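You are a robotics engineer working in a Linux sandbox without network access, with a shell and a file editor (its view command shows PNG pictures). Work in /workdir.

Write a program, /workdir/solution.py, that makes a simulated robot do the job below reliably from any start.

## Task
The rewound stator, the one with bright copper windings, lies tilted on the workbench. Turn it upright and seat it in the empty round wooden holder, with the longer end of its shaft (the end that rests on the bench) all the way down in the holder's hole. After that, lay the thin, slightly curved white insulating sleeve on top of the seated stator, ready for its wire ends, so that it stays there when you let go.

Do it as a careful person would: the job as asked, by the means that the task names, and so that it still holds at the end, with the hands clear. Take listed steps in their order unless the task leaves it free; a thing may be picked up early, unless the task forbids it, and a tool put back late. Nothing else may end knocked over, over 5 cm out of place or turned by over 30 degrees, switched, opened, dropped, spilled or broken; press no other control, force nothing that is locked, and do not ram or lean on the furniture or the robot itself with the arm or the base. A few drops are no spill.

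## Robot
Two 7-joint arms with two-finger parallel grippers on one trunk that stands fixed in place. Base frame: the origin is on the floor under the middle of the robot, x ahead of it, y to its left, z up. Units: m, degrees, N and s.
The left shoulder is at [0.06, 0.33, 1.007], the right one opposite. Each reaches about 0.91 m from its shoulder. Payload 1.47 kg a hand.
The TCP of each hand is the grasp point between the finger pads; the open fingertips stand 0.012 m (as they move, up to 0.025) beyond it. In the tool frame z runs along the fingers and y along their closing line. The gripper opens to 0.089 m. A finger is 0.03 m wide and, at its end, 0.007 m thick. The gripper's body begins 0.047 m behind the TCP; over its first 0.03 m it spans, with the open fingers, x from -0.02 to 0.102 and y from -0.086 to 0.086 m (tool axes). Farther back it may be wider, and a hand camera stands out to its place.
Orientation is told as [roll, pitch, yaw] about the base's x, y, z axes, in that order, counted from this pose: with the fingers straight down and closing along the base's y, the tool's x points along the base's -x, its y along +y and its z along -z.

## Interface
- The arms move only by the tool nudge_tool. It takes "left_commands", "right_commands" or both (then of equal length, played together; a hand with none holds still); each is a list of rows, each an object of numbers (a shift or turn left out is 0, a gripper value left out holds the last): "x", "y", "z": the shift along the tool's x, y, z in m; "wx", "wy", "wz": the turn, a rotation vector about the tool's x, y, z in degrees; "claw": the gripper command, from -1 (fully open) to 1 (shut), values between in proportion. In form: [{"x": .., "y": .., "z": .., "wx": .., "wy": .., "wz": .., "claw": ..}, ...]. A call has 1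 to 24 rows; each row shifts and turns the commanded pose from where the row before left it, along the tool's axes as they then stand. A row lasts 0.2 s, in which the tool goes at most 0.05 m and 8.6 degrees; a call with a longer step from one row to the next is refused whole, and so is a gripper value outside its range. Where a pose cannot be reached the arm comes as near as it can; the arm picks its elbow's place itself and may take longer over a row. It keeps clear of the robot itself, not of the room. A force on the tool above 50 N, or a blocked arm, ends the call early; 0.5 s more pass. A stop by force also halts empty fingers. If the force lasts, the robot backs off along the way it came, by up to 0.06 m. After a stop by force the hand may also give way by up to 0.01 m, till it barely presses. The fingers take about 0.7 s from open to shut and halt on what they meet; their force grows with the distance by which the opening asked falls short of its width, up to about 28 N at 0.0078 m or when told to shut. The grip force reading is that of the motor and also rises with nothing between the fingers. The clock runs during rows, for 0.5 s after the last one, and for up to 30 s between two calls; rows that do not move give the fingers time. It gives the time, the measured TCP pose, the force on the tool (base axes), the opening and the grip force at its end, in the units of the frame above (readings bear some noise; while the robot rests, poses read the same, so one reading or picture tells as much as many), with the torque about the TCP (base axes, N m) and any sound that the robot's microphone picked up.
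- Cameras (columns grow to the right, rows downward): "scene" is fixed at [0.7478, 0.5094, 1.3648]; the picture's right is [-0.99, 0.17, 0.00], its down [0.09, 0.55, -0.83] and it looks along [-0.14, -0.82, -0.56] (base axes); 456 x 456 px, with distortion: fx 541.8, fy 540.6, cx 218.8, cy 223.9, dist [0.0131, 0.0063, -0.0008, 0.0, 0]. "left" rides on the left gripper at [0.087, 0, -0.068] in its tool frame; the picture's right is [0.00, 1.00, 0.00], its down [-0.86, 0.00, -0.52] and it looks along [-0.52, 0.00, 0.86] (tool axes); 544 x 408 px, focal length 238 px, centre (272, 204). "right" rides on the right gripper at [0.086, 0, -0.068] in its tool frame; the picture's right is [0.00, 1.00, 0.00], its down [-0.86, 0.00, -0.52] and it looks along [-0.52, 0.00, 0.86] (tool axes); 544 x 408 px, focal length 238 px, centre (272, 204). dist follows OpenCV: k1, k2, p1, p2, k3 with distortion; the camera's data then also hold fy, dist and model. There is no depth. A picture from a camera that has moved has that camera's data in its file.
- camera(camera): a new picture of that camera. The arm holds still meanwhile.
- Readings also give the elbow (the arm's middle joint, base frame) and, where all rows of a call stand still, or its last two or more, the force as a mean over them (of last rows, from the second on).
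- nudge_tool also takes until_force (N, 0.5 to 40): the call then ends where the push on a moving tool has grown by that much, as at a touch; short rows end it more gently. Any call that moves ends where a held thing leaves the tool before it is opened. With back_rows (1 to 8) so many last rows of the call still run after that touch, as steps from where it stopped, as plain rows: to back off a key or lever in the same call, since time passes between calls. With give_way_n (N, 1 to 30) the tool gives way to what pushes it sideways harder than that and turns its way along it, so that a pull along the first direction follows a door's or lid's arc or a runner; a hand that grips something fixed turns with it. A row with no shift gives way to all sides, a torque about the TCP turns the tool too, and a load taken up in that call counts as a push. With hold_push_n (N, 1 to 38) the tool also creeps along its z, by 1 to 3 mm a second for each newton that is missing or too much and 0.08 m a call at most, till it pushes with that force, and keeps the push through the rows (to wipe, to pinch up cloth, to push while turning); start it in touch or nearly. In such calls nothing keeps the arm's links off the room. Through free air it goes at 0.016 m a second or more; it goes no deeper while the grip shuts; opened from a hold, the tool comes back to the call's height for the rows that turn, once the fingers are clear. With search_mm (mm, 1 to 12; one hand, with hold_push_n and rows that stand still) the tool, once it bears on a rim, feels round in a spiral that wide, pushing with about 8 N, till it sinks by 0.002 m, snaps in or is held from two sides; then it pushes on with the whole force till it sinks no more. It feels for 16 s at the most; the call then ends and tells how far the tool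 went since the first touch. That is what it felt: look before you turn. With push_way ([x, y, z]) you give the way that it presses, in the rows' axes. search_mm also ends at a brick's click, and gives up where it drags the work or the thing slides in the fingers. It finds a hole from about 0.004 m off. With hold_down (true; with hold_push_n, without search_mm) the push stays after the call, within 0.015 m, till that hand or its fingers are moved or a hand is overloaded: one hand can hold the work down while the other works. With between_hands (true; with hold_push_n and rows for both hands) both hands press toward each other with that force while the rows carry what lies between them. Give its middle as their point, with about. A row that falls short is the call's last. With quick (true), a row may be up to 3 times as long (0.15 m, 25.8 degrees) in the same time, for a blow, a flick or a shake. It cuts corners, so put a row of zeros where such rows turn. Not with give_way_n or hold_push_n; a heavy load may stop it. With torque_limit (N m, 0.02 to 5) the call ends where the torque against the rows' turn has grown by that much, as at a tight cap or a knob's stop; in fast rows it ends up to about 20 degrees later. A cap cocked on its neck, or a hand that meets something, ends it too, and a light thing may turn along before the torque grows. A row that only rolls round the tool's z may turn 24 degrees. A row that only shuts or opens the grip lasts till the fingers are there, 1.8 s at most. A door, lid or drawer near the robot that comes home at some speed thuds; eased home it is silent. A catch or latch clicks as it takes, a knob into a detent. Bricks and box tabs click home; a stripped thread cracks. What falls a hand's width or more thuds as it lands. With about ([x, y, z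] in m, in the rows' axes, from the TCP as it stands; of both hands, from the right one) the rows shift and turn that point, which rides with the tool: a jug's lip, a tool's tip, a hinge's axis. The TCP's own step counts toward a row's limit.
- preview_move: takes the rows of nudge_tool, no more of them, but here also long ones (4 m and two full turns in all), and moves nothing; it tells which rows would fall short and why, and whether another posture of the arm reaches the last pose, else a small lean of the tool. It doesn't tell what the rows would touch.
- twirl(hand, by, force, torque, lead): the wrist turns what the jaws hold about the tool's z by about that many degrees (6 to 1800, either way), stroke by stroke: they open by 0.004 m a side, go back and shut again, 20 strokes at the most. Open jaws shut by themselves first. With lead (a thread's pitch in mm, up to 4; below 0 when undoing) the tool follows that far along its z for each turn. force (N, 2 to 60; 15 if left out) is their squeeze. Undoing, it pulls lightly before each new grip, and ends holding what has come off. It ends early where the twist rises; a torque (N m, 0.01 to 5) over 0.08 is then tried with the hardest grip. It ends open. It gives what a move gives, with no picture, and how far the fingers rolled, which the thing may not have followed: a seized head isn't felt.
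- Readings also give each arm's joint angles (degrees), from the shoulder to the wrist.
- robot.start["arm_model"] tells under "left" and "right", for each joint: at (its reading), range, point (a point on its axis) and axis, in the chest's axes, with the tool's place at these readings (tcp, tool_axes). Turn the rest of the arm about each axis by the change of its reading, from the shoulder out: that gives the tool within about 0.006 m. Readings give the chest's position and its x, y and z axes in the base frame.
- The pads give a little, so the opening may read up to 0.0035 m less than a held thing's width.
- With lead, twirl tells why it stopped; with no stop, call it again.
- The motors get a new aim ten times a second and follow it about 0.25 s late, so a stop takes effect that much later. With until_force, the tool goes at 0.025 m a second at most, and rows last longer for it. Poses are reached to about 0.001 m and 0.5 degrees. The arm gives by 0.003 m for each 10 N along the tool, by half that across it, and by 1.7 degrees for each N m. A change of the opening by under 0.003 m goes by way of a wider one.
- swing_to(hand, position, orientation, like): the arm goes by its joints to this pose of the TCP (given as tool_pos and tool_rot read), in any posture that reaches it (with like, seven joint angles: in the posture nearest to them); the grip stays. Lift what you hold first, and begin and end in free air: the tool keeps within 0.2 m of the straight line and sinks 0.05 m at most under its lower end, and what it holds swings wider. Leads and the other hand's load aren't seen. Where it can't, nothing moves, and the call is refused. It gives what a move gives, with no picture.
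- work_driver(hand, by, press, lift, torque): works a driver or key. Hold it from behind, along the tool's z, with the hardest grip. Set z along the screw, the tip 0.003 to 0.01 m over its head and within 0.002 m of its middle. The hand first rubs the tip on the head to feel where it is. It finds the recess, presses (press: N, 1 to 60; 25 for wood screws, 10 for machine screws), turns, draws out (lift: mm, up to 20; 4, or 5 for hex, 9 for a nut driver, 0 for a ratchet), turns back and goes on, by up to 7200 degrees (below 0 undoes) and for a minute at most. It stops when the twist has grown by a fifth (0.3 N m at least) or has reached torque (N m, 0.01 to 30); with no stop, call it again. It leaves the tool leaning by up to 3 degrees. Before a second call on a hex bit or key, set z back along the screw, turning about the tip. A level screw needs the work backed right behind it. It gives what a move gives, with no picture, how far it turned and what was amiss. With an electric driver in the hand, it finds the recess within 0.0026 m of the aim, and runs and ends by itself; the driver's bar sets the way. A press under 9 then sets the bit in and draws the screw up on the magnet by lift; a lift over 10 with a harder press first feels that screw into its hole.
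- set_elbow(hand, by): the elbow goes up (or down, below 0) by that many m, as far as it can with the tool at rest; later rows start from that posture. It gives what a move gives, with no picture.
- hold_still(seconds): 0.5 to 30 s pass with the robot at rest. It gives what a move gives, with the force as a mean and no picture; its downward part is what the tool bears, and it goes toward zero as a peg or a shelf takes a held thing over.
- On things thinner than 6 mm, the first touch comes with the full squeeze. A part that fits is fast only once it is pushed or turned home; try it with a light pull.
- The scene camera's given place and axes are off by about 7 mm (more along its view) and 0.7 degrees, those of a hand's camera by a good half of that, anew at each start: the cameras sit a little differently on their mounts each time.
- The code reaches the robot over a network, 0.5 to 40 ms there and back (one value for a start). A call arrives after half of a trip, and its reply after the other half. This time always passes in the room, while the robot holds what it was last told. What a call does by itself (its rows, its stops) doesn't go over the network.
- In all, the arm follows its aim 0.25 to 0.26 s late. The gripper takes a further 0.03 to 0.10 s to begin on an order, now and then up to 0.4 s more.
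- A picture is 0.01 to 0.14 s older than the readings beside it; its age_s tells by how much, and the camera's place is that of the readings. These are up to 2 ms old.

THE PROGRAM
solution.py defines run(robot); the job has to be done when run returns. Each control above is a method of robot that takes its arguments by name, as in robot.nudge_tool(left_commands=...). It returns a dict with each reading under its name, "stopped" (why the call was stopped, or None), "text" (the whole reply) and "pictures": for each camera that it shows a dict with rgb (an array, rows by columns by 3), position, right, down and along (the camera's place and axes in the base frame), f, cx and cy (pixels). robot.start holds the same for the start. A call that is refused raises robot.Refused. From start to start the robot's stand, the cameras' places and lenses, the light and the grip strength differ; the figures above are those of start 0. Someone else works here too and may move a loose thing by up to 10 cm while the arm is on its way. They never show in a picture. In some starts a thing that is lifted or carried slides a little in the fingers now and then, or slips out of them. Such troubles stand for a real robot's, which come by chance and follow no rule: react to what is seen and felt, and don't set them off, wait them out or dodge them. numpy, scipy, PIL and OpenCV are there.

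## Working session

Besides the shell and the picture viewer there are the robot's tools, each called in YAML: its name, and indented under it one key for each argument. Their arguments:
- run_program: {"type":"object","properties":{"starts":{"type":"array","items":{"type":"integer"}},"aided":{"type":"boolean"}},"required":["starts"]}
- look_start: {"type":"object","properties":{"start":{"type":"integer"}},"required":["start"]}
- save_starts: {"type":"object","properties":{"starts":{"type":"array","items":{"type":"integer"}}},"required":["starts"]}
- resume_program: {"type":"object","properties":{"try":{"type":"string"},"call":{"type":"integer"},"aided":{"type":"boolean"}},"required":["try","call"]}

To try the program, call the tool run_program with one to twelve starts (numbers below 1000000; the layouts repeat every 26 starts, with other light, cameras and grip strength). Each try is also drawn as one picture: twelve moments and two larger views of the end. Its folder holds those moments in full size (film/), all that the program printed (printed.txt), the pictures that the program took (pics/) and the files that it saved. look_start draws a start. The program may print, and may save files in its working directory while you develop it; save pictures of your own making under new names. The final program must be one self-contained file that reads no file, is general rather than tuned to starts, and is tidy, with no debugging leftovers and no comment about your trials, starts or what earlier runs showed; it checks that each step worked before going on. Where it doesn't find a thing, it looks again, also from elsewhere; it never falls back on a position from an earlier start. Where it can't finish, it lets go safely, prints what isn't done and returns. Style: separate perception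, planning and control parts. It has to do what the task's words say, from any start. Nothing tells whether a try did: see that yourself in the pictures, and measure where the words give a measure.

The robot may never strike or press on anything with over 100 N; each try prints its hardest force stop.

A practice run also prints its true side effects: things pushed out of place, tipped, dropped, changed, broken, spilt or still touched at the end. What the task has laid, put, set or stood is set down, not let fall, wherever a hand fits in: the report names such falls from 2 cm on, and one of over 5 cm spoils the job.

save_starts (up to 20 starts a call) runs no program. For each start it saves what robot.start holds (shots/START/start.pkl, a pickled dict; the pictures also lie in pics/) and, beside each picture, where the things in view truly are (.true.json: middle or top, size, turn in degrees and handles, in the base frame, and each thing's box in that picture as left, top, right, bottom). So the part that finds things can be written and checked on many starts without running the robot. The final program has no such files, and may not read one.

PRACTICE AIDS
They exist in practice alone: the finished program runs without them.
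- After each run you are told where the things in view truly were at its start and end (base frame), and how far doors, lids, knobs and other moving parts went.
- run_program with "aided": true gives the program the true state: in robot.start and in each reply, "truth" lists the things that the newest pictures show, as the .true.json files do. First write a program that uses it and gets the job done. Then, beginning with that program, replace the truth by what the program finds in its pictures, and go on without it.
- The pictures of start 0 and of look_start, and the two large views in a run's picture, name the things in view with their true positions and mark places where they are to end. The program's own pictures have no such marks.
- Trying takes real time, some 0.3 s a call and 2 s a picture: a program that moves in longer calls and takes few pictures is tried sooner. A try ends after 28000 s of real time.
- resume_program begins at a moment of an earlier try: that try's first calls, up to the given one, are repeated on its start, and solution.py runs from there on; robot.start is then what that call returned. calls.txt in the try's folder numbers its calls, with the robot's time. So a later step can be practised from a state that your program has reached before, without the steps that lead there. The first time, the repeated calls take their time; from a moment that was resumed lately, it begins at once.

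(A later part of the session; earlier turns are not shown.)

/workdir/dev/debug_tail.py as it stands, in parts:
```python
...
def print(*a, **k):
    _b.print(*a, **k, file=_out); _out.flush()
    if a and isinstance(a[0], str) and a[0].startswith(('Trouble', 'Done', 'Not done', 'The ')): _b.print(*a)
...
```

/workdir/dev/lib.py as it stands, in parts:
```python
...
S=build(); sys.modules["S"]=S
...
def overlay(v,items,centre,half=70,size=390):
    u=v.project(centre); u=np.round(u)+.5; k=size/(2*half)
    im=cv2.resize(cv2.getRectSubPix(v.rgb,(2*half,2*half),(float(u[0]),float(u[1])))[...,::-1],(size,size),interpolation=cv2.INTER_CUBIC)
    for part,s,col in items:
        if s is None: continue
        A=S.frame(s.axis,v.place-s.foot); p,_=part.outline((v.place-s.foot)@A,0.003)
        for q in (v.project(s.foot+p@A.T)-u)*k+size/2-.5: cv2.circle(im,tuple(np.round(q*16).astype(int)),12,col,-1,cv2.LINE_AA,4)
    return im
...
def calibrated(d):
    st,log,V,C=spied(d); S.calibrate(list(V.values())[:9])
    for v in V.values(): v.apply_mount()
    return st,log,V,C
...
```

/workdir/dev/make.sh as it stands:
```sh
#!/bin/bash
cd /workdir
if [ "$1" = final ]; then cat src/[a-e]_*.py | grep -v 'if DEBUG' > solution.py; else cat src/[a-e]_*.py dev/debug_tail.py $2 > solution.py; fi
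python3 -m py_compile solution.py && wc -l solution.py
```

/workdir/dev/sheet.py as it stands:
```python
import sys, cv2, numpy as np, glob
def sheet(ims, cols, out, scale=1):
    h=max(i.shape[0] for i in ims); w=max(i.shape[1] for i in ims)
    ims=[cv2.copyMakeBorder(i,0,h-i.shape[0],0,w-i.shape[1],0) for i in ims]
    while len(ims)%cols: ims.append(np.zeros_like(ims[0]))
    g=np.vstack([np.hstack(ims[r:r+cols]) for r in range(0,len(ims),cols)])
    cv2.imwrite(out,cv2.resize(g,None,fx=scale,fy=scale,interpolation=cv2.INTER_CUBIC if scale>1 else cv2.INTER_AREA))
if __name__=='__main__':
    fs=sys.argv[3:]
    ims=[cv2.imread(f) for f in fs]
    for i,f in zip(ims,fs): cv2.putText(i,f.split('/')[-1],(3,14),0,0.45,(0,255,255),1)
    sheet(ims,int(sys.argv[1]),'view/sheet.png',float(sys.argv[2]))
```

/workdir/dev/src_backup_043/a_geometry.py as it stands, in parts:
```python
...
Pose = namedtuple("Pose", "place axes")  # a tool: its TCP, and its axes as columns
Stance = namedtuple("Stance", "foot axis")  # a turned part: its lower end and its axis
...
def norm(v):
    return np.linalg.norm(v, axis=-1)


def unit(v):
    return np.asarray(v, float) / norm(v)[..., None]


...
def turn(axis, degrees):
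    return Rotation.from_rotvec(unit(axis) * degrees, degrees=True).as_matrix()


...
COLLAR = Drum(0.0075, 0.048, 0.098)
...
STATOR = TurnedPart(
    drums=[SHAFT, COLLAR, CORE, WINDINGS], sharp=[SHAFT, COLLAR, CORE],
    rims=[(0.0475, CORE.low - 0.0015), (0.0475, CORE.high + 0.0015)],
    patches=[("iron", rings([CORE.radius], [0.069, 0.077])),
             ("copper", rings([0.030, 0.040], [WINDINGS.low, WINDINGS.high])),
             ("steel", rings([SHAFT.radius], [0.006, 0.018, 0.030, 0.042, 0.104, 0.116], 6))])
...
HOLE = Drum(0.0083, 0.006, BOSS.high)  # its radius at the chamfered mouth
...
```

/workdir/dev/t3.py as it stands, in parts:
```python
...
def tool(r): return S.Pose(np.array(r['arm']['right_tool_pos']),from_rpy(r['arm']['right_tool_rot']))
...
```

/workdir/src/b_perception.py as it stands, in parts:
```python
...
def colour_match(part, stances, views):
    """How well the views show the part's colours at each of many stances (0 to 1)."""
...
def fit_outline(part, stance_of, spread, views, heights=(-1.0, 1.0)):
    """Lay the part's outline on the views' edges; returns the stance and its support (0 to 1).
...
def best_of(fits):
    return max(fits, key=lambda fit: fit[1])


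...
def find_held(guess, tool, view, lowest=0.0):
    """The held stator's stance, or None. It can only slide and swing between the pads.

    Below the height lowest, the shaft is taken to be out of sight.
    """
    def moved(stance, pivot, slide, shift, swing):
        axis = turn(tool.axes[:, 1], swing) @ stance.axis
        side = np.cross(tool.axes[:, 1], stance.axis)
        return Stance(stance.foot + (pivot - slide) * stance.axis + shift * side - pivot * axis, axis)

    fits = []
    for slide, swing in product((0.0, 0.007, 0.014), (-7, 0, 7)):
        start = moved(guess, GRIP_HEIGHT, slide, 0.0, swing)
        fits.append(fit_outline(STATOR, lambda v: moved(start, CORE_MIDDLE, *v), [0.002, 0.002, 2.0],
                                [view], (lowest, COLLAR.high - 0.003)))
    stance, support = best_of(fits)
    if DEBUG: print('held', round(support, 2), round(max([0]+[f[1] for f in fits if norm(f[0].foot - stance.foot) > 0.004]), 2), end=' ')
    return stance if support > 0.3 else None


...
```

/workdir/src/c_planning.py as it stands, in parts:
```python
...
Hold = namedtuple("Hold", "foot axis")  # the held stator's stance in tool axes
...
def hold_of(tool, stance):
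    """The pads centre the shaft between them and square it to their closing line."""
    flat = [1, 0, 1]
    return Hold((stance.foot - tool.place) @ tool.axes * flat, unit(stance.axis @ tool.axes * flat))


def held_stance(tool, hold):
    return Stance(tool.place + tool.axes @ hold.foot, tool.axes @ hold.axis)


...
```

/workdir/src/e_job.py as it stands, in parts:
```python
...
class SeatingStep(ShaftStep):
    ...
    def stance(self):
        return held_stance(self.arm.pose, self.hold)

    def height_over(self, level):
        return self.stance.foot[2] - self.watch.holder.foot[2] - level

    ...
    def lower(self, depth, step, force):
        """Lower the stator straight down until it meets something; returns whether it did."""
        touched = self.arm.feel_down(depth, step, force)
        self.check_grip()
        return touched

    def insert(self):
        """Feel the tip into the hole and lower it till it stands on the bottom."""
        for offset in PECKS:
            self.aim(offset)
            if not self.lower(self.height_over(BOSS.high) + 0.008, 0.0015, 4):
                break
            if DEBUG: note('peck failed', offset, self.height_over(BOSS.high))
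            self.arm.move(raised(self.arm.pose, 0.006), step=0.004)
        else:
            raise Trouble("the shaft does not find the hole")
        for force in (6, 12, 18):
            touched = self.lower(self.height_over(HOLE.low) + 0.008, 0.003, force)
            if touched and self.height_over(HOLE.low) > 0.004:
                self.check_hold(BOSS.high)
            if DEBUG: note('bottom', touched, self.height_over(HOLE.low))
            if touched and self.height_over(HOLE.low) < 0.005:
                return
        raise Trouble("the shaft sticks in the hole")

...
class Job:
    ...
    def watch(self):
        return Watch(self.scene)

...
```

```bash
cd /workdir; for s in 2 5; do echo == $s; grep -n -B9 -A1 'slipped' runs/045_start$s/out.txt | cut -c1-240; done; echo == 1;  grep -n -B8 -A1 'was stopped' runs/045_start1/out.txt | cut -c1-240
```

```text
== 2
147-# 163 279.0 nudge r 2 [784, -257, 839] [17, 52, -14, 67, 1, 50, 38] w 0.05 Fz 0.1 
148-# 164 280.1 nudge r 1 [784, -257, 839] [17, 52, -14, 67, 1, 50, 38] w 0.0116 Fz -0.7 
149-# 165 285.0 nudge r 22 [725, -264, 884] [14, 53, -35, 101, -53, -65, 65] w 0.0116 Fz -7.9 
150-# 166 285.7 nudge r 1 [726, -264, 884] [14, 53, -35, 100, -53, -65, 65] w 0.0116 Fz -8.4 
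151-# 167 camera left holderfit 0.71 watch [724.6, -110.7, 759.6] [-0.3, 0.3, 0.0]
152-held 0.49 0.48 hold [-114.4, 0.0, 42.6] [951.6, -0.0, -307.4] tip [-22.4, -122.6, 9.0] axis [231.6, -232.2, 944.7]
153-# 168 288.9 nudge r 17 [731, -230, 944] [18, 45, -36, 100, -58, -59, 71] w 0.0 Fz 0.9 stopped in row 10 (right hand): the held thing left the tool; the comm
154-# 169 290.0 nudge r 1 [731, -232, 944] [18, 45, -36, 101, -58, -59, 71] w 0.0499 Fz -0.6 
155-# 170 291.5 nudge r 5 [732, -232, 988] [18, 40, -37, 99, -64, -57, 77] w 0.0499 Fz -0.2 
156:Trouble: the stator slipped out of the fingers.
157-# 171 292.4 nudge l 2 [610, 4, 949] [2, 20, 38, 116, 71, -7, 24] w 0.0889 Fz 0.7 
== 5
171-# 187 327.2 nudge r 4 [722, -112, 966] [0, 25, 20, 103, -4, 16, -8] w 0.011 Fz -7.5 
172-# 188 328.1 nudge r 2 [723, -112, 959] [0, 25, 19, 103, -4, 15, -8] w 0.011 Fz -8.0 
173-# 189 328.8 nudge r 1 [723, -112, 959] [0, 25, 19, 103, -4, 15, -8] w 0.011 Fz -8.3 
174-# 190 camera left holderfit 0.6 watch [725.6, -110.8, 759.7] [-0.0, 0.6, 0.0]
175-held 0.5 0.44 hold [-86.3, -0.0, 114.9] [616.6, 0.0, -787.2] tip [0.4, -0.0, 56.0] axis [-2.6, 0.2, 1000.0]
176-# 191 332.3 nudge r 11 [722, -112, 945] [0, 26, 19, 104, -5, 13, -7] w 0.011 Fz -7.8 
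177-# 192 335.3 nudge r 16 [724, -113, 918] [1, 29, 18, 105, -6, 9, -7] w 0.0002 Fz 0.2 stopped in row 12 (right hand): the force on the tool changed by as mu
178-# 193 336.4 nudge r 1 [723, -113, 918] [1, 29, 18, 105, -6, 9, -7] w 0.0499 Fz 0.3 
179-# 194 338.0 nudge r 5 [722, -113, 962] [0, 25, 20, 104, -4, 15, -8] w 0.0499 Fz 0.1 
180:Trouble: the stator slipped out of the fingers.
181-# 195 339.1 nudge l 3 [599, 23, 950] [-24, 29, 52, 134, -12, -30, 30] w 0.0888 Fz 0.7 
== 1
150-# 168 293.6 swing l 0 [664, 8, 950] [11, 24, 24, 109, 56, 0, 38] w 0.0887 Fz 0.3 
151-# 169 294.8 nudge l 2 [665, 6, 938] [7, 27, 29, 108, 58, -3, 33] w 0.0887 Fz 0.1 
152-# 170 camera left holderfit 0.69 offset [-0.4, -1.5, 0.0]
153-# 171 297.1 swing r 0 [812, -267, 950] [4, 44, -1, 64, 12, 50, 16] w 0.089 Fz -0.2 
154-# 172 300.3 nudge r 4 [829, -268, 890] [3, 51, -1, 61, 13, 45, 15] w 0.089 Fz -1.0 
155-# 173 camera right still 0.65 1.4 # 174 301.6 nudge r 1 [829, -268, 890] [3, 51, -1, 61, 13, 45, 15] w 0.0496 Fz -0.1 
156-# 175 304.5 nudge r 13 [848, -258, 850] [4, 61, 0, 52, 12, 46, 16] w 0.0496 Fz 1.0 stopped in row 12 (right hand): the force on the tool changed by as mu
157-# 176 305.8 nudge r 4 [830, -267, 889] [3, 52, 0, 61, 13, 46, 16] w 0.0496 Fz 0.0 
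158:Trouble: the right hand was stopped on its way.
159-# 177 306.7 nudge l 2 [662, 7, 950] [9, 24, 26, 109, 57, -2, 36] w 0.0887 Fz 0.4 
```

```bash
cd /workdir; cat dev/v.py; cat dev/lib.py; ls dev; grep -h -o 'held [0-9.]* [0-9.]* hold \[[^]]*\]' runs/045_start4/out.txt
```

```text
from lib import *
d=glob.glob('runs/'+sys.argv[1])[0]; st,log,V,C=spied(d); keys=[int(k) for k in sys.argv[2].split(',')] if len(sys.argv)>2 else list(V)
print(list(V)); show(V,keys,int(sys.argv[3]) if len(sys.argv)>3 else 3,float(sys.argv[4]) if len(sys.argv)>4 else .8)
import sys, types, pickle, glob, time, numpy as np, cv2
sys.path.insert(0,'/workdir/dev')
from sheet import sheet
np.set_printoptions(suppress=True, linewidth=220, precision=2)
def build(debug=True):
    m=types.ModuleType('S'); m.DEBUG=debug
    for f in sorted(glob.glob('/workdir/src/[a-z]_*.py')): exec(compile(open(f).read(),f,'exec'),m.__dict__)
    return m
S=build(); sys.modules["S"]=S
def load(d):
    st,log=pickle.load(open(d+'/log.pkl','rb')); L={}
    for n,r in log: L.setdefault(n,r)
    return st,L,log
def truth(r,name):
    for t in r['truth']:
        if t['name']==name: return t
def tstator(r):
    t=truth(r,'rewound stator'); a=S.direction(t['yaw']-90,t['tilt']); return S.Stance(np.array(t['centre'])-0.061*a,a)
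def tholder(r):
    H=np.array(truth(r,'right stator holder hole')['top']); H[2]=0.76; return S.Stance(H,S.UP)
def views(st,L):
    C={h:S.Camera(st['pictures'][h]) for h in ('left','right')}
    return {n:S.View(p,C[h]) for n,r in L.items() for h,p in r['pictures'].items() if h in C}
def overlay(v,items,centre,half=70,size=390):
    u=v.project(centre); u=np.round(u)+.5; k=size/(2*half)
    im=cv2.resize(cv2.getRectSubPix(v.rgb,(2*half,2*half),(float(u[0]),float(u[1])))[...,::-1],(size,size),interpolation=cv2.INTER_CUBIC)
    for part,s,col in items:
        if s is None: continue
        A=S.frame(s.axis,v.place-s.foot); p,_=part.outline((v.place-s.foot)@A,0.003)
        for q in (v.project(s.foot+p@A.T)-u)*k+size/2-.5: cv2.circle(im,tuple(np.round(q*16).astype(int)),12,col,-1,cv2.LINE_AA,4)
    return im
def cached(d):
    st,L,log=load(d); C={h:S.Camera(st['pictures'][h]) for h in ('left','right')}
    for h,m in pickle.load(open('dev/mounts.pkl','rb'))[d].items(): C[h].mount=m
    return st,L,log,{n:S.View(p,C[h]) for n,r in L.items() for h,p in r['pictures'].items() if h in C},C
def spied(d):
    st,log=pickle.load(open(d+'/log.pkl','rb')); C={h:S.Camera(st['pictures'][h]) for h in ('left','right')}
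    V={i+1:S.View(r['pictures'][k['camera']],C[k['camera']]) for i,(n,k,r) in enumerate(log) if n=='camera'}
    return st,log,V,C
def calibrated(d):
    st,log,V,C=spied(d); S.calibrate(list(V.values())[:9])
    for v in V.values(): v.apply_mount()
    return st,log,V,C
def show(V,keys,cols=3,scale=.8):
    ims=[]
    for k in keys:
        im=V[k].rgb[...,::-1].copy(); cv2.putText(im,str(k),(3,18),0,0.7,(0,255,255),2); ims.append(im)
    sheet(ims,cols,'view/sheet.png',scale)
base.py
brief.py
cache.py
debug_tail.py
dropsim.py
e1.py
e2.py
e3.py
e4.py
e5.py
e6.py
e7.py
e8.py
ed.py
keep
lib.py
make.sh
mounts.pkl
o.sh
overview.py
reach.py
rows.pkl
sheet.py
src_backup_043
st1.py
st2.py
t1.py
t10.py
t11.py
t12.py
t13.py
t14.py
t15.py
t16.py
t17.py
t18.py
t19.py
t2.py
t20.py
t21.py
t22.py
t23.py
t24.py
t25.py
t26.py
t27.py
t28.py
t29.py
t3.py
t30.py
t30b.py
t31.py
t32.py
t33.py
t34.py
t35.py
t36.py
t37.py
t38.py
t4.py
t5.py
t6.py
t7.py
t8.py
t9.py
v.py
vis.py
x_84.py
x_creep.py
x_drop.py
x_exp.py
x_flip.py
x_head.py
x_lean.py
x_sleeve.py
z2.py
z3.py
z4.py
z5.py
zoom.py
held 0.46 0.43 hold [-113.3, 0.0, 42.9]
held 0.5 0.49 hold [-116.3, -0.0, 41.3]
held 0.47 0.41 hold [-115.4, 0.0, 43.1]
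held 0.48 0.46 hold [-127.6, 0.0, 47.1]
held 0.41 0.4 hold [-130.7, 0.0, 49.5]
held 0.4 0.39 hold [-129.5, 0.0, 48.8]
held 0.49 0.48 hold [-111.8, 0.0, 45.2]
held 0.48 0.42 hold [-115.0, 0.0, 42.5]
held 0.53 0.43 hold [-111.3, 0.0, 42.4]
held 0.56 0.41 hold [-111.6, -0.0, 42.0]
```

```bash
cd /workdir; cat > dev/t39.py <<'E'
from lib import *
import re
d='runs/045_start4'; st,log,V,C=calibrated(d)
ims=[]
def pose(r):
    axes = S.Rotation.from_euler("xyz", r["right_tool_rot"], degrees=True).as_matrix() @ S.FINGERS_DOWN
    return S.Pose(np.array(r['right_tool_pos']),axes)
for k,hold in ((165,((-115.4,0,43.1),(953.3,0,-301.9))),(168,((-127.6,0,47.1),(961.5,0,-275))),(171,((-130.7,0,49.5),(941.8,0,-336.1))),(175,((-129.5,0,48.8),(947.4,0,-319.9)))):
    v=V[k]; t=pose(log[k-2][2]); h=S.Hold(np.array(hold[0])/1000,np.array(hold[1])/1000); s=S.held_stance(t,h)
    c=s.foot+0.05*s.axis
    ims.append(overlay(v,[],c,60,400)); ims.append(overlay(v,[(S.STATOR,s,(0,255,0))],c,60,400))
sheet(ims,4,'view/sheet.png',1)
E
cd dev; PYTHONPATH=. bash -c 'cd ..; OMP_NUM_THREADS=1 python3 dev/t39.py'
```

```text
Traceback (most recent call last):
  File "/workdir/dev/t39.py", line 1, in <module>
    from lib import *
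  File "/workdir/dev/lib.py", line 1, in <module>
    import sys, types, pickle, glob, time, numpy as np, cv2
ModuleNotFoundError: No module named 'cv2'
```

View /workdir/view/sheet.png

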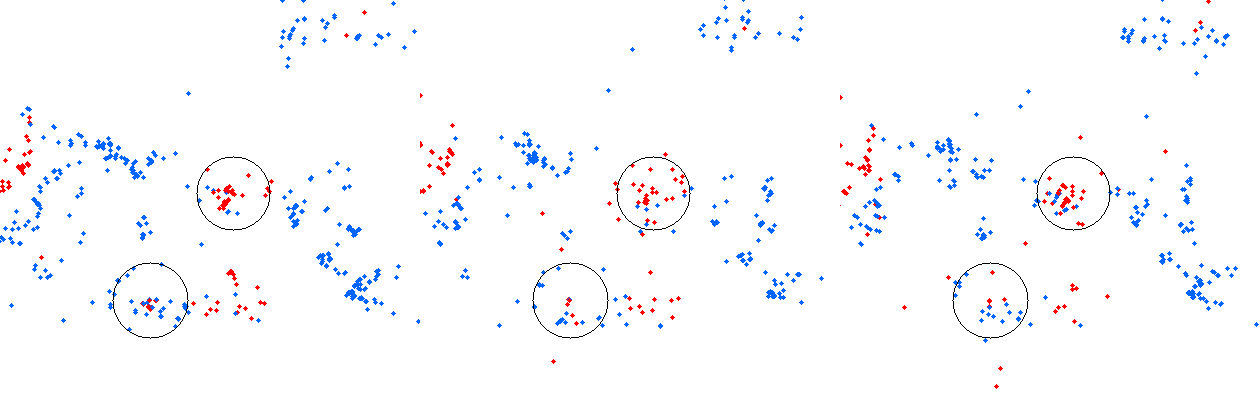

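```bash
cd /workdir; OMP_NUM_THREADS=1 python3 dev/t39.py
```

```text
(no output)
```

View /workdir/view/sheet.png

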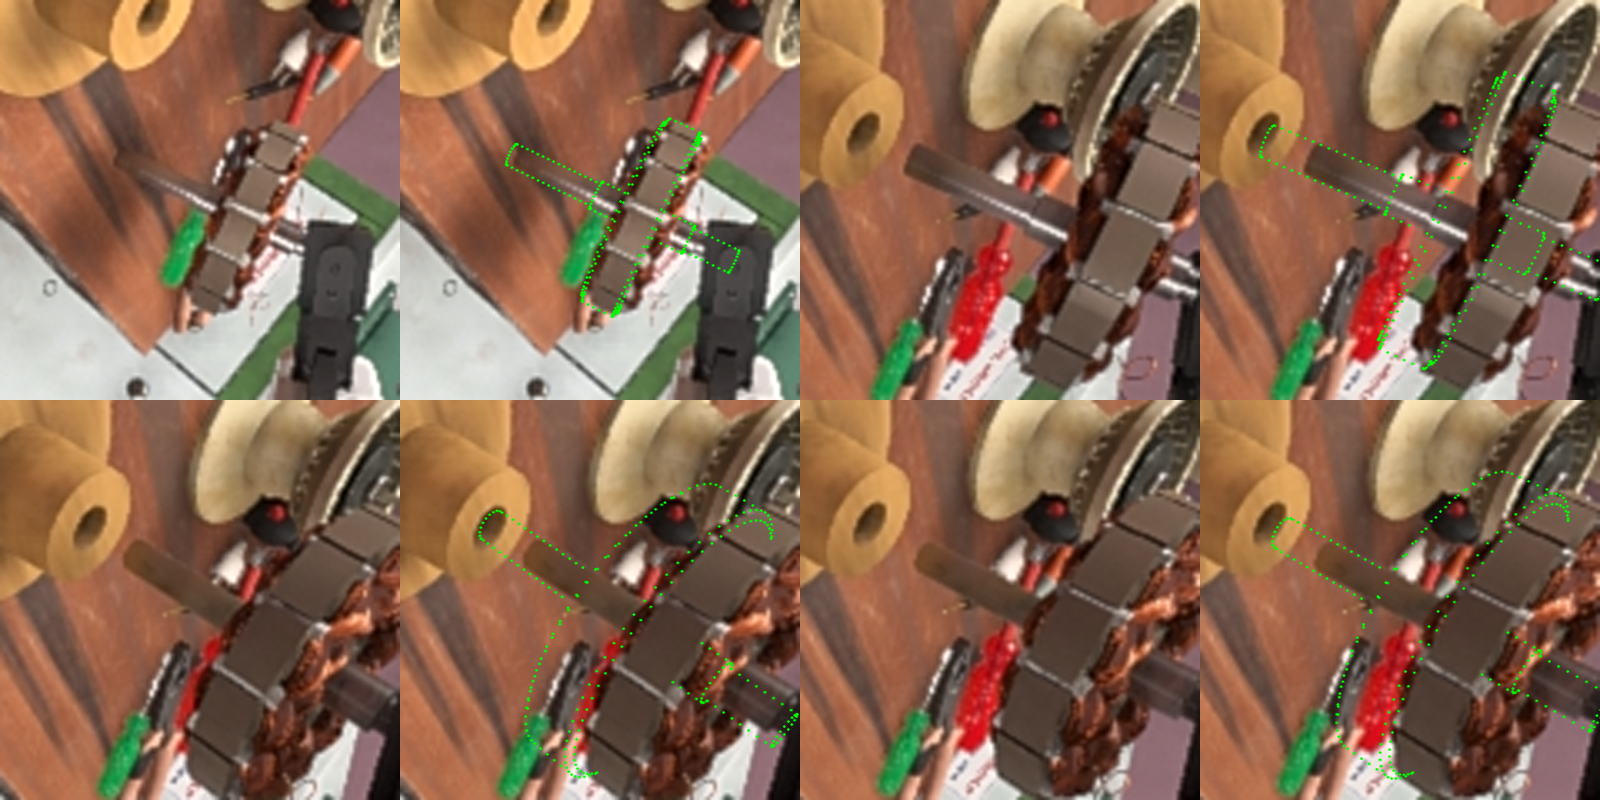

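```bash
cd /workdir; cat > dev/t40.py <<'E'
from lib import *
import re, os
from itertools import product
S.DEBUG=False
def pose(r):
    axes = S.Rotation.from_euler("xyz", r["right_tool_rot"], degrees=True).as_matrix() @ S.FINGERS_DOWN
    return S.Pose(np.array(r['right_tool_pos']),axes)
def cands(guess,tool,view,lowest=0.0):
    def moved(stance, pivot, slide, shift, swing):
        axis = S.turn(tool.axes[:, 1], swing) @ stance.axis
        side = np.cross(tool.axes[:, 1], stance.axis)
        return S.Stance(stance.foot + (pivot - slide) * stance.axis + shift * side - pivot * axis, axis)
    out=[]
    for slide, swing in product((-0.014,-0.007,0.0, 0.007, 0.014), (-7, 0, 7)):
        start = moved(guess, S.GRIP_HEIGHT, slide, 0.0, swing)
        st,sup=S.fit_outline(S.STATOR, lambda v: moved(start, S.CORE_MIDDLE, *v), [0.002, 0.002, 2.0],[view], (lowest, S.COLLAR.high - 0.003))
        col=S.colour_match(S.STATOR,S.Stance(st.foot[None],st.axis[None]),[view])[0]
        out.append(((st.foot-guess.foot)@guess.axis, S.norm(st.foot-guess.foot), sup, col))
    return np.array(out)
R=[]
for d in sorted(sum((glob.glob('runs/'+p) for p in sys.argv[1].split(',')),[])):
    if not os.path.exists(d+'/log.pkl'): continue
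    st,log,V,C=calibrated(d); txt=open(d+'/out.txt').read()
    offs=[(m.start(),np.array(eval(m.group(1)))/1000) for m in re.finditer(r'offset (\[[^]]*\])',txt)]
    for m in re.finditer(r'# (\d+) camera left [^\n]*watch[^\n]*\nheld ([\d.]+) ([\d.]+) hold (\[[^]]*\]) (\[[^]]*\]) tip (\[[^]]*\])',txt):
        k=int(m.group(1)); v=V[k]; v.place=v.place+[o for p,o in offs if p<m.start()][-1]
        t=pose(log[k-2][2]); s=S.held_stance(t,S.Hold(np.array(eval(m.group(4)))/1000,S.unit(eval(m.group(5)))))
        c=cands(s,t,v); R.append((d,k,c))
        line='%s %d tipz %5.1f |'%(d[5:],k,eval(m.group(6))[2])
        for w in (0,0.4,0.8):
            sc=c[:,2]+w*c[:,3]; b=sc.argmax(); other=np.abs(c[:,0]-c[b,0])>0.004
            line+='  w%.1f best %5.1f sup %.2f col %.2f margin %.2f |'%(w,c[b,0]*1000,c[b,2],c[b,3],sc[b]-sc[other].max())
        print(line,flush=True)
pickle.dump(R,open('dev/held_%s.pkl'%sys.argv[2],'wb'))
E
(OMP_NUM_THREADS=1 python3 dev/t40.py '045_start[0-4]' a > /tmp/a.txt &  OMP_NUM_THREADS=1 python3 dev/t40.py '045_start5,043_start11[1-9],043_start109' b > /tmp/b.txt; wait); cat /tmp/a.txt /tmp/b.txt
```

```text
045_start0 54 tipz   4.7 |  w0.0 best  -0.4 sup 0.52 col 0.16 margin 0.04 |  w0.4 best  -0.4 sup 0.52 col 0.16 margin 0.06 |  w0.8 best  -0.4 sup 0.51 col 0.16 margin 0.08 |
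045_start0 117 tipz   9.2 |  w0.0 best  -0.0 sup 0.48 col 0.12 margin 0.10 |  w0.4 best  -1.8 sup 0.47 col 0.18 margin 0.05 |  w0.8 best  -1.9 sup 0.47 col 0.19 margin 0.08 |
045_start0 179 tipz   9.3 |  w0.0 best   2.6 sup 0.49 col 0.14 margin 0.08 |  w0.4 best   2.6 sup 0.49 col 0.14 margin 0.07 |  w0.8 best   2.6 sup 0.49 col 0.14 margin 0.05 |
045_start0 182 tipz  71.1 |  w0.0 best  -0.0 sup 0.50 col 0.29 margin 0.05 |  w0.4 best  -0.0 sup 0.50 col 0.29 margin 0.13 |  w0.8 best  -0.0 sup 0.50 col 0.29 margin 0.22 |
045_start0 185 tipz  55.6 |  w0.0 best   0.1 sup 0.55 col 0.24 margin 0.13 |  w0.4 best  -1.8 sup 0.55 col 0.27 margin 0.17 |  w0.8 best  -1.8 sup 0.55 col 0.27 margin 0.21 |
045_start0 189 tipz   4.9 |  w0.0 best   0.3 sup 0.45 col 0.30 margin 0.05 |  w0.4 best   0.3 sup 0.45 col 0.30 margin 0.12 |  w0.8 best   0.3 sup 0.45 col 0.30 margin 0.16 |
045_start1 54 tipz   7.2 |  w0.0 best   0.8 sup 0.49 col 0.20 margin 0.07 |  w0.4 best  -2.9 sup 0.45 col 0.38 margin 0.13 |  w0.8 best  -2.9 sup 0.45 col 0.38 margin 0.23 |
043_start109 54 tipz  10.2 |  w0.0 best   0.2 sup 0.52 col 0.30 margin 0.10 |  w0.4 best  -2.5 sup 0.51 col 0.33 margin 0.16 |  w0.8 best  -2.5 sup 0.51 col 0.33 margin 0.23 |
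043_start109 57 tipz  66.0 |  w0.0 best  -0.0 sup 0.56 col 0.37 margin 0.14 |  w0.4 best  -0.0 sup 0.56 col 0.37 margin 0.21 |  w0.8 best  -0.0 sup 0.56 col 0.37 margin 0.24 |
043_start109 60 tipz  53.0 |  w0.0 best  -0.0 sup 0.54 col 0.41 margin 0.15 |  w0.4 best  -0.0 sup 0.54 col 0.41 margin 0.26 |  w0.8 best  -0.0 sup 0.54 col 0.41 margin 0.36 |
043_start111 54 tipz   7.9 |  w0.0 best   0.3 sup 0.56 col 0.34 margin 0.13 |  w0.4 best   0.3 sup 0.56 col 0.34 margin 0.21 |  w0.8 best   0.3 sup 0.56 col 0.34 margin 0.28 |
043_start111 57 tipz  71.1 |  w0.0 best   0.5 sup 0.51 col 0.35 margin 0.04 |  w0.4 best   0.5 sup 0.51 col 0.35 margin 0.01 |  w0.8 best  -3.6 sup 0.47 col 0.43 margin 0.02 |
043_start111 60 tipz  56.2 |  w0.0 best  -0.0 sup 0.55 col 0.29 margin 0.16 |  w0.4 best  -0.2 sup 0.55 col 0.29 margin 0.23 |  w0.8 best  -0.2 sup 0.55 col 0.29 margin 0.29 |
043_start111 63 tipz  55.8 |  w0.0 best  -0.3 sup 0.55 col 0.28 margin 0.16 |  w0.4 best  -0.3 sup 0.55 col 0.28 margin 0.22 |  w0.8 best  -0.3 sup 0.55 col 0.28 margin 0.27 |
043_start111 66 tipz  55.8 |  w0.0 best   0.1 sup 0.56 col 0.28 margin 0.17 |  w0.4 best   0.1 sup 0.56 col 0.28 margin 0.22 |  w0.8 best   0.1 sup 0.56 col 0.28 margin 0.28 |
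043_start111 70 tipz  55.9 |  w0.0 best   0.1 sup 0.56 col 0.29 margin 0.17 |  w0.4 best   0.1 sup 0.56 col 0.29 margin 0.24 |  w0.8 best   0.1 sup 0.56 col 0.29 margin 0.30 |
043_start111 73 tipz  56.3 |  w0.0 best  -0.0 sup 0.58 col 0.32 margin 0.18 |  w0.4 best  -0.0 sup 0.58 col 0.32 margin 0.25 |  w0.8 best  -0.0 sup 0.58 col 0.32 margin 0.32 |
043_start111 77 tipz  55.8 |  w0.0 best  -0.2 sup 0.57 col 0.30 margin 0.19 |  w0.4 best  -0.2 sup 0.57 col 0.30 margin 0.26 |  w0.8 best  -0.2 sup 0.57 col 0.30 margin 0.31 |
043_start111 80 tipz  56.0 |  w0.0 best  -0.1 sup 0.56 col 0.30 margin 0.18 |  w0.4 best  -0.2 sup 0.56 col 0.30 margin 0.24 |  w0.8 best  -0.2 sup 0.56 col 0.30 margin 0.30 |
043_start112 101 tipz   9.4 |  w0.0 best   0.1 sup 0.55 col 0.32 margin 0.11 |  w0.4 best   0.1 sup 0.55 col 0.32 margin 0.21 |  w0.8 best  -0.1 sup 0.55 col 0.33 margin 0.27 |
043_start112 157 tipz   9.5 |  w0.0 best  -0.1 sup 0.58 col 0.35 margin 0.14 |  w0.4 best  -0.1 sup 0.58 col 0.35 margin 0.21 |  w0.8 best  -0.1 sup 0.58 col 0.35 margin 0.28 |
043_start112 211 tipz  10.5 |  w0.0 best  -0.8 sup 0.60 col 0.31 margin 0.18 |  w0.4 best  -0.8 sup 0.60 col 0.31 margin 0.25 |  w0.8 best  -0.8 sup 0.60 col 0.31 margin 0.32 |
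043_start112 214 tipz  69.4 |  w0.0 best  -0.1 sup 0.56 col 0.43 margin 0.15 |  w0.4 best  -0.1 sup 0.56 col 0.43 margin 0.18 |  w0.8 best  -0.1 sup 0.56 col 0.43 margin 0.19 |
043_start112 217 tipz  56.3 |  w0.0 best   0.1 sup 0.58 col 0.33 margin 0.20 |  w0.4 best   0.1 sup 0.58 col 0.33 margin 0.28 |  w0.8 best   0.1 sup 0.58 col 0.33 margin 0.35 |
043_start113 53 tipz  10.3 |  w0.0 best   0.0 sup 0.54 col 0.31 margin 0.12 |  w0.4 best   0.0 sup 0.54 col 0.31 margin 0.22 |  w0.8 best   0.0 sup 0.54 col 0.31 margin 0.29 |
043_start113 56 tipz  68.8 |  w0.0 best  -0.3 sup 0.52 col 0.39 margin 0.09 |  w0.4 best  -0.3 sup 0.52 col 0.39 margin 0.22 |  w0.8 best  -0.3 sup 0.52 col 0.39 margin 0.34 |
043_start113 59 tipz  56.4 |  w0.0 best   0.0 sup 0.56 col 0.30 margin 0.18 |  w0.4 best   0.0 sup 0.56 col 0.30 margin 0.23 |  w0.8 best  -0.1 sup 0.56 col 0.30 margin 0.29 |
043_start113 62 tipz  55.5 |  w0.0 best  -0.0 sup 0.58 col 0.31 margin 0.20 |  w0.4 best  -0.0 sup 0.58 col 0.31 margin 0.26 |  w0.8 best  -0.0 sup 0.58 col 0.31 margin 0.31 |
043_start115 53 tipz   6.7 |  w0.0 best   0.1 sup 0.52 col 0.28 margin 0.11 |  w0.4 best   0.1 sup 0.52 col 0.28 margin 0.18 |  w0.8 best   0.1 sup 0.52 col 0.28 margin 0.22 |
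043_start115 100 tipz   5.3 |  w0.0 best  -0.2 sup 0.55 col 0.31 margin 0.13 |  w0.4 best  -0.2 sup 0.55 col 0.31 margin 0.19 |  w0.8 best  -0.2 sup 0.55 col 0.31 margin 0.25 |
043_start116 98 tipz   9.1 |  w0.0 best   0.2 sup 0.54 col 0.26 margin 0.13 |  w0.4 best  -2.3 sup 0.53 col 0.30 margin 0.20 |  w0.8 best  -2.3 sup 0.53 col 0.30 margin 0.25 |
043_start116 101 tipz  68.6 |  w0.0 best  -0.0 sup 0.55 col 0.36 margin 0.10 |  w0.4 best  -0.1 sup 0.55 col 0.36 margin 0.21 |  w0.8 best  -0.1 sup 0.55 col 0.36 margin 0.33 |
043_start116 104 tipz  56.4 |  w0.0 best   0.3 sup 0.56 col 0.26 margin 0.16 |  w0.4 best   0.3 sup 0.56 col 0.26 margin 0.20 |  w0.8 best   0.3 sup 0.56 col 0.26 margin 0.24 |
043_start118 53 tipz   8.4 |  w0.0 best   2.6 sup 0.54 col 0.30 margin 0.10 |  w0.4 best   0.4 sup 0.54 col 0.33 margin 0.17 |  w0.8 best   0.4 sup 0.54 col 0.33 margin 0.24 |
043_start118 56 tipz  71.5 |  w0.0 best   0.1 sup 0.49 col 0.35 margin 0.08 |  w0.4 best  -0.0 sup 0.49 col 0.36 margin 0.16 |  w0.8 best  -0.0 sup 0.49 col 0.36 margin 0.19 |
043_start118 59 tipz  55.8 |  w0.0 best   0.3 sup 0.54 col 0.33 margin 0.15 |  w0.4 best  -2.3 sup 0.53 col 0.43 margin 0.25 |  w0.8 best  -2.3 sup 0.53 col 0.43 margin 0.35 |
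043_start118 62 tipz  56.1 |  w0.0 best   0.3 sup 0.55 col 0.29 margin 0.17 |  w0.4 best   0.3 sup 0.55 col 0.29 margin 0.23 |  w0.8 best   0.2 sup 0.55 col 0.29 margin 0.29 |
043_start119 54 tipz   7.6 |  w0.0 best  -0.2 sup 0.56 col 0.32 margin 0.12 |  w0.4 best  -0.5 sup 0.56 col 0.32 margin 0.22 |  w0.8 best  -0.5 sup 0.56 col 0.32 margin 0.29 |
043_start119 57 tipz  67.1 |  w0.0 best  -0.4 sup 0.53 col 0.38 margin 0.11 |  w0.4 best  -0.4 sup 0.53 col 0.38 margin 0.22 |  w0.8 best  -0.4 sup 0.53 col 0.38 margin 0.27 |
043_start119 60 tipz  56.0 |  w0.0 best  -0.4 sup 0.54 col 0.32 margin 0.16 |  w0.4 best  -3.2 sup 0.53 col 0.37 margin 0.24 |  w0.8 best  -3.2 sup 0.53 col 0.37 margin 0.33 |
043_start119 63 tipz  56.1 |  w0.0 best  -0.5 sup 0.55 col 0.32 margin 0.17 |  w0.4 best  -0.5 sup 0.55 col 0.32 margin 0.24 |  w0.8 best  -0.5 sup 0.55 col 0.32 margin 0.31 |
043_start119 66 tipz  55.9 |  w0.0 best  -0.3 sup 0.54 col 0.32 margin 0.15 |  w0.4 best  -0.3 sup 0.54 col 0.32 margin 0.22 |  w0.8 best  -0.4 sup 0.54 col 0.33 margin 0.29 |
043_start119 69 tipz  56.5 |  w0.0 best  -0.4 sup 0.53 col 0.33 margin 0.14 |  w0.4 best  -2.6 sup 0.52 col 0.37 margin 0.22 |  w0.8 best  -2.6 sup 0.52 col 0.37 margin 0.31 |
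045_start5 54 tipz   7.3 |  w0.0 best   0.0 sup 0.46 col 0.24 margin 0.04 |  w0.4 best   0.0 sup 0.46 col 0.24 margin 0.10 |  w0.8 best   0.0 sup 0.46 col 0.24 margin 0.16 |
045_start5 116 tipz   9.1 |  w0.0 best  -0.1 sup 0.51 col 0.28 margin 0.03 |  w0.4 best  -0.1 sup 0.51 col 0.28 margin 0.03 |  w0.8 best  -0.1 sup 0.51 col 0.28 margin 0.03 |
045_start5 180 tipz   4.5 |  w0.0 best  -0.4 sup 0.49 col 0.32 margin 0.02 |  w0.4 best  -0.4 sup 0.49 col 0.32 margin 0.10 |  w0.8 best  -0.4 sup 0.49 col 0.32 margin 0.18 |
045_start5 183 tipz  62.0 |  w0.0 best   0.2 sup 0.49 col 0.33 margin 0.08 |  w0.4 best  -3.6 sup 0.49 col 0.38 margin 0.09 |  w0.8 best  -3.6 sup 0.49 col 0.38 margin 0.14 |
045_start5 186 tipz  50.9 |  w0.0 best   0.0 sup 0.50 col 0.33 margin 0.11 |  w0.4 best  -0.1 sup 0.50 col 0.33 margin 0.17 |  w0.8 best  -0.1 sup 0.50 col 0.33 margin 0.21 |
045_start5 190 tipz  56.0 |  w0.0 best  -0.2 sup 0.51 col 0.33 margin 0.11 |  w0.4 best  -0.2 sup 0.51 col 0.34 margin 0.15 |  w0.8 best  -0.2 sup 0.51 col 0.34 margin 0.19 |Traceback (most recent call last):
  File "/workdir/dev/t40.py", line 26, in <module>
    k=int(m.group(1)); v=V[k]; v.place=v.place+[o for p,o in offs if p<m.start()][-1]
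                         ~^^^
KeyError: 118
```

```bash
cd /workdir; python3 - <<'E'
s=open('dev/t40.py').read()
s=s.replace("    offs=[","    nums=[int(x) for x in re.findall(r'# (\\d+) camera',txt)]; idx=dict(zip(nums,V))\n    offs=[")
s=s.replace("k=int(m.group(1)); v=V[k]","k=idx[int(m.group(1))]; v=V[k]")
a=s.index("        for w in (0,0.4"); b=s.index("        print(line")
s=s[:a]+"""        for g in (0,0.5,0.7):
            sc=np.where(c[:,3]>=g*c[:,3].max(),c[:,2],0); b=sc.argmax(); other=np.abs(c[:,0]-c[b,0])>0.005
            line+=' g%.1f %5.1f s%.2f c%.2f m%.2f |'%(g,c[b,0]*1000,c[b,2],c[b,3],sc[b]-sc[other].max())
"""+s[b:]
open('dev/t40.py','w').write(s)
E
(OMP_NUM_THREADS=1 python3 dev/t40.py '045_start[0-2]' a > /tmp/a.txt &  OMP_NUM_THREADS=1 python3 dev/t40.py '045_start[3-5]' b > /tmp/b.txt; wait); cat /tmp/a.txt /tmp/b.txt
```

```text
045_start0 54 tipz   4.7 | g0.0  -0.4 s0.52 c0.16 m0.04 | g0.5  -0.4 s0.52 c0.16 m0.04 | g0.7  -0.4 s0.52 c0.16 m0.52 |
045_start0 117 tipz   9.2 | g0.0  -0.0 s0.48 c0.12 m0.10 | g0.5  -0.0 s0.48 c0.12 m0.48 | g0.7  -1.8 s0.47 c0.18 m0.47 |
045_start0 179 tipz   9.3 | g0.0   2.6 s0.49 c0.14 m0.08 | g0.5   2.6 s0.49 c0.14 m0.08 | g0.7   2.6 s0.49 c0.14 m0.08 |
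045_start0 182 tipz  71.1 | g0.0  -0.0 s0.50 c0.29 m0.05 | g0.5  -0.0 s0.50 c0.29 m0.50 | g0.7  -0.0 s0.50 c0.29 m0.50 |
045_start0 185 tipz  55.6 | g0.0   0.1 s0.55 c0.24 m0.13 | g0.5   0.1 s0.55 c0.24 m0.13 | g0.7   0.1 s0.55 c0.24 m0.55 |
045_start0 189 tipz   4.9 | g0.0   0.3 s0.45 c0.30 m0.05 | g0.5   0.3 s0.45 c0.30 m0.09 | g0.7   0.3 s0.45 c0.30 m0.10 |
045_start1 54 tipz   7.2 | g0.0   0.8 s0.49 c0.20 m0.07 | g0.5   0.8 s0.49 c0.20 m0.49 | g0.7  -0.3 s0.46 c0.32 m0.46 |
045_start1 117 tipz   9.6 | g0.0  -0.2 s0.47 c0.23 m0.03 | g0.5  -0.2 s0.47 c0.23 m0.47 | g0.7  -0.2 s0.47 c0.23 m0.47 |
045_start1 220 tipz   9.1 | g0.0  -0.6 s0.49 c0.25 m0.05 | g0.5  -0.6 s0.49 c0.25 m0.49 | g0.7  -0.6 s0.49 c0.25 m0.49 |
045_start1 223 tipz  69.9 | g0.0  -0.2 s0.50 c0.40 m0.08 | g0.5  -0.2 s0.50 c0.40 m0.15 | g0.7  -0.2 s0.50 c0.40 m0.50 |
045_start1 226 tipz  46.6 | g0.0  -0.3 s0.55 c0.37 m0.18 | g0.5  -0.3 s0.55 c0.37 m0.55 | g0.7  -0.3 s0.55 c0.37 m0.55 |
045_start1 230 tipz  58.1 | g0.0  -0.3 s0.52 c0.35 m0.12 | g0.5  -0.3 s0.52 c0.35 m0.52 | g0.7  -0.3 s0.52 c0.35 m0.52 |
045_start2 55 tipz  10.0 | g0.0  -1.5 s0.49 c0.21 m0.06 | g0.5  -1.5 s0.49 c0.21 m0.06 | g0.7  -3.4 s0.47 c0.31 m0.47 |
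045_start2 117 tipz  10.3 | g0.0  -0.0 s0.49 c0.21 m0.06 | g0.5  -0.0 s0.49 c0.21 m0.09 | g0.7  -2.1 s0.48 c0.30 m0.48 |
045_start2 167 tipz   9.0 | g0.0  -0.2 s0.50 c0.31 m0.10 | g0.5  -0.2 s0.50 c0.31 m0.10 | g0.7  -0.2 s0.50 c0.31 m0.50 |
045_start2 234 tipz   7.5 | g0.0   0.5 s0.50 c0.25 m0.09 | g0.5   0.5 s0.50 c0.25 m0.50 | g0.7   0.5 s0.50 c0.25 m0.50 |
045_start2 237 tipz  71.0 | g0.0   0.2 s0.47 c0.37 m0.04 | g0.5   0.2 s0.47 c0.37 m0.10 | g0.7   0.2 s0.47 c0.37 m0.47 |
045_start2 240 tipz  53.5 | g0.0  -0.0 s0.57 c0.34 m0.17 | g0.5  -0.0 s0.57 c0.34 m0.57 | g0.7  -0.0 s0.57 c0.34 m0.57 |
045_start2 243 tipz  58.5 | g0.0  -0.0 s0.53 c0.27 m0.14 | g0.5  -0.0 s0.53 c0.27 m0.23 | g0.7  -0.0 s0.53 c0.27 m0.23 |
045_start2 246 tipz  53.6 | g0.0   0.1 s0.54 c0.30 m0.15 | g0.5   0.1 s0.54 c0.30 m0.54 | g0.7   0.1 s0.54 c0.30 m0.54 |
045_start2 250 tipz   5.5 | g0.0  -0.4 s0.46 c0.33 m0.03 | g0.5  -0.4 s0.46 c0.33 m0.05 | g0.7  -0.4 s0.46 c0.33 m0.46 |
045_start3 54 tipz  10.0 | g0.0  -0.1 s0.50 c0.17 m0.07 | g0.5  -0.1 s0.50 c0.17 m0.12 | g0.7  -0.1 s0.50 c0.17 m0.50 |
045_start3 104 tipz  10.4 | g0.0   0.7 s0.47 c0.18 m0.06 | g0.5   0.7 s0.47 c0.18 m0.47 | g0.7  -2.2 s0.44 c0.29 m0.44 |
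045_start4 54 tipz  10.2 | g0.0  -0.1 s0.46 c0.30 m0.00 | g0.5  -0.1 s0.46 c0.30 m0.04 | g0.7  -0.1 s0.46 c0.30 m0.46 |
045_start4 103 tipz   8.8 | g0.0   0.2 s0.50 c0.30 m0.07 | g0.5   0.2 s0.50 c0.30 m0.09 | g0.7   0.2 s0.50 c0.30 m0.50 |
045_start4 165 tipz   8.6 | g0.0  -0.1 s0.47 c0.31 m0.03 | g0.5  -0.1 s0.47 c0.31 m0.47 | g0.7  -0.1 s0.47 c0.31 m0.47 |
045_start4 168 tipz  56.8 | g0.0   0.1 s0.48 c0.08 m0.02 | g0.5  17.4 s0.46 c0.39 m0.11 | g0.7  17.4 s0.46 c0.39 m0.46 |
045_start4 171 tipz  51.6 | g0.0  20.9 s0.55 c0.33 m0.13 | g0.5  20.9 s0.55 c0.33 m0.14 | g0.7  20.9 s0.55 c0.33 m0.17 |
045_start4 175 tipz  57.5 | g0.0  19.2 s0.54 c0.36 m0.13 | g0.5  19.2 s0.54 c0.36 m0.13 | g0.7  19.2 s0.54 c0.36 m0.13 |
045_start4 229 tipz   9.5 | g0.0   0.1 s0.49 c0.24 m0.05 | g0.5   0.1 s0.49 c0.24 m0.49 | g0.7   0.1 s0.49 c0.24 m0.49 |
045_start4 232 tipz  68.1 | g0.0   0.2 s0.48 c0.24 m0.06 | g0.5   0.2 s0.48 c0.24 m0.10 | g0.7   3.7 s0.47 c0.40 m0.47 |
045_start4 235 tipz  58.4 | g0.0   0.2 s0.53 c0.32 m0.12 | g0.5   0.2 s0.53 c0.32 m0.53 | g0.7   0.2 s0.53 c0.32 m0.53 |
045_start4 238 tipz  56.4 | g0.0   0.3 s0.56 c0.30 m0.14 | g0.5   0.3 s0.56 c0.30 m0.56 | g0.7   0.3 s0.56 c0.30 m0.56 |
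045_start5 54 tipz   7.3 | g0.0   0.0 s0.46 c0.24 m0.04 | g0.5   0.0 s0.46 c0.24 m0.46 | g0.7   0.0 s0.46 c0.24 m0.46 |
045_start5 116 tipz   9.1 | g0.0  -0.1 s0.51 c0.28 m0.03 | g0.5  -0.1 s0.51 c0.28 m0.03 | g0.7  -0.1 s0.51 c0.28 m0.03 |
045_start5 180 tipz   4.5 | g0.0  -0.4 s0.49 c0.32 m0.02 | g0.5  -0.4 s0.49 c0.32 m0.49 | g0.7  -0.4 s0.49 c0.32 m0.49 |
045_start5 183 tipz  62.0 | g0.0   0.2 s0.49 c0.33 m0.08 | g0.5   0.2 s0.49 c0.33 m0.12 | g0.7   0.2 s0.49 c0.33 m0.49 |
045_start5 186 tipz  50.9 | g0.0   0.0 s0.50 c0.33 m0.11 | g0.5   0.0 s0.50 c0.33 m0.12 | g0.7   0.0 s0.50 c0.33 m0.16 |
045_start5 190 tipz  56.0 | g0.0  -0.2 s0.51 c0.33 m0.11 | g0.5  -0.2 s0.51 c0.33 m0.11 | g0.7  -0.2 s0.51 c0.33 m0.11 |
```

```bash
cd /workdir; cat > dev/e9.py <<'E'
import sys; sys.path.insert(0,'dev'); from ed import *
sub(P,"""    Below the height lowest, the shaft is taken to be out of sight.
""","""    Below the height lowest, the shaft is taken to be out of sight. The core's two rims
    look alike, so fits whose colours are clearly wrong are left out.
""")
sub(P,"product((0.0, 0.007, 0.014), (-7, 0, 7))","product((-0.014, -0.007, 0.0, 0.007, 0.014), (-7, 0, 7))")
sub(P,"""                                [view], (lowest, COLLAR.high - 0.003)))
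    stance, support = best_of(fits)
""","""                                [view], (lowest, COLLAR.high - 0.003)))
    colour = colour_match(STATOR, Stance(*np.stack([stance for stance, _ in fits], 1)), [view])
    fits = [fit for fit, match in zip(fits, colour) if match >= 0.5 * colour.max()]
    stance, support = best_of(fits)
""")
sub(J,"touched = self.lower(self.height_over(HOLE.low) + 0.008, 0.003, force)","touched = self.lower(max(0.0, self.height_over(HOLE.low)) + 0.008, 0.003, force)")
E
python3 dev/e9.py; cat > dev/t41.py <<'E'
from lib import *
d='runs/045_start4'; st,log,V,C=calibrated(d)
def pose(r):
    axes = S.Rotation.from_euler("xyz", r["right_tool_rot"], degrees=True).as_matrix() @ S.FINGERS_DOWN
    return S.Pose(np.array(r['right_tool_pos']),axes)
h=S.Hold(np.array((-115.4,0,43.1))/1000,S.unit((953.3,0,-301.9)))
for k in (165,168,171,175):
    v=V[k]; t=pose(log[k-2][2]); t0=time.process_time(); s=S.find_held(S.held_stance(t,h),t,v); h=S.hold_of(t,s); print(h.foot*1000,h.axis,time.process_time()-t0)
E
OMP_NUM_THREADS=1 python3 dev/t41.py
```

```text
held 0.47 0.47 [-115.23   -0.     43.92] [ 0.95 -0.   -0.3 ] 1.0837327550000002
held 0.47 0.37 [-113.87   -0.     43.46] [ 0.96  0.   -0.29] 1.374513727
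held 0.54 0.42 [-111.13    0.     42.76] [ 0.96  0.   -0.29] 1.2742243570000005
held 0.54 0.41 [-111.17    0.     43.35] [ 0.95 -0.   -0.3 ] 1.2795770959999988
```

```bash
cd /workdir; sed -i 's/product((-0.014, -0.007, 0.0, 0.007, 0.014), (-7, 0, 7))/product((-0.007, 0.0, 0.007, 0.014), (-7, 0, 7))/' src/b_perception.py; OMP_NUM_THREADS=1 python3 dev/t41.py; dev/make.sh; (for i in $(seq 1 400); do free -m | awk '/Mem/{print $3}'; sleep 5; done > /tmp/mem.txt 2>&1 &)
```

```text
held 0.47 0.47 [-115.23   -0.     43.92] [ 0.95 -0.   -0.3 ] 0.9009013640000001
held 0.47 0.37 [-113.87   -0.     43.46] [ 0.96  0.   -0.29] 1.1724635179999998
held 0.54 0.42 [-111.13    0.     42.76] [ 0.96  0.   -0.29] 1.044950011
held 0.54 0.41 [-111.17    0.     43.35] [ 0.95 -0.   -0.3 ] 1.047474245
1748 solution.py
```

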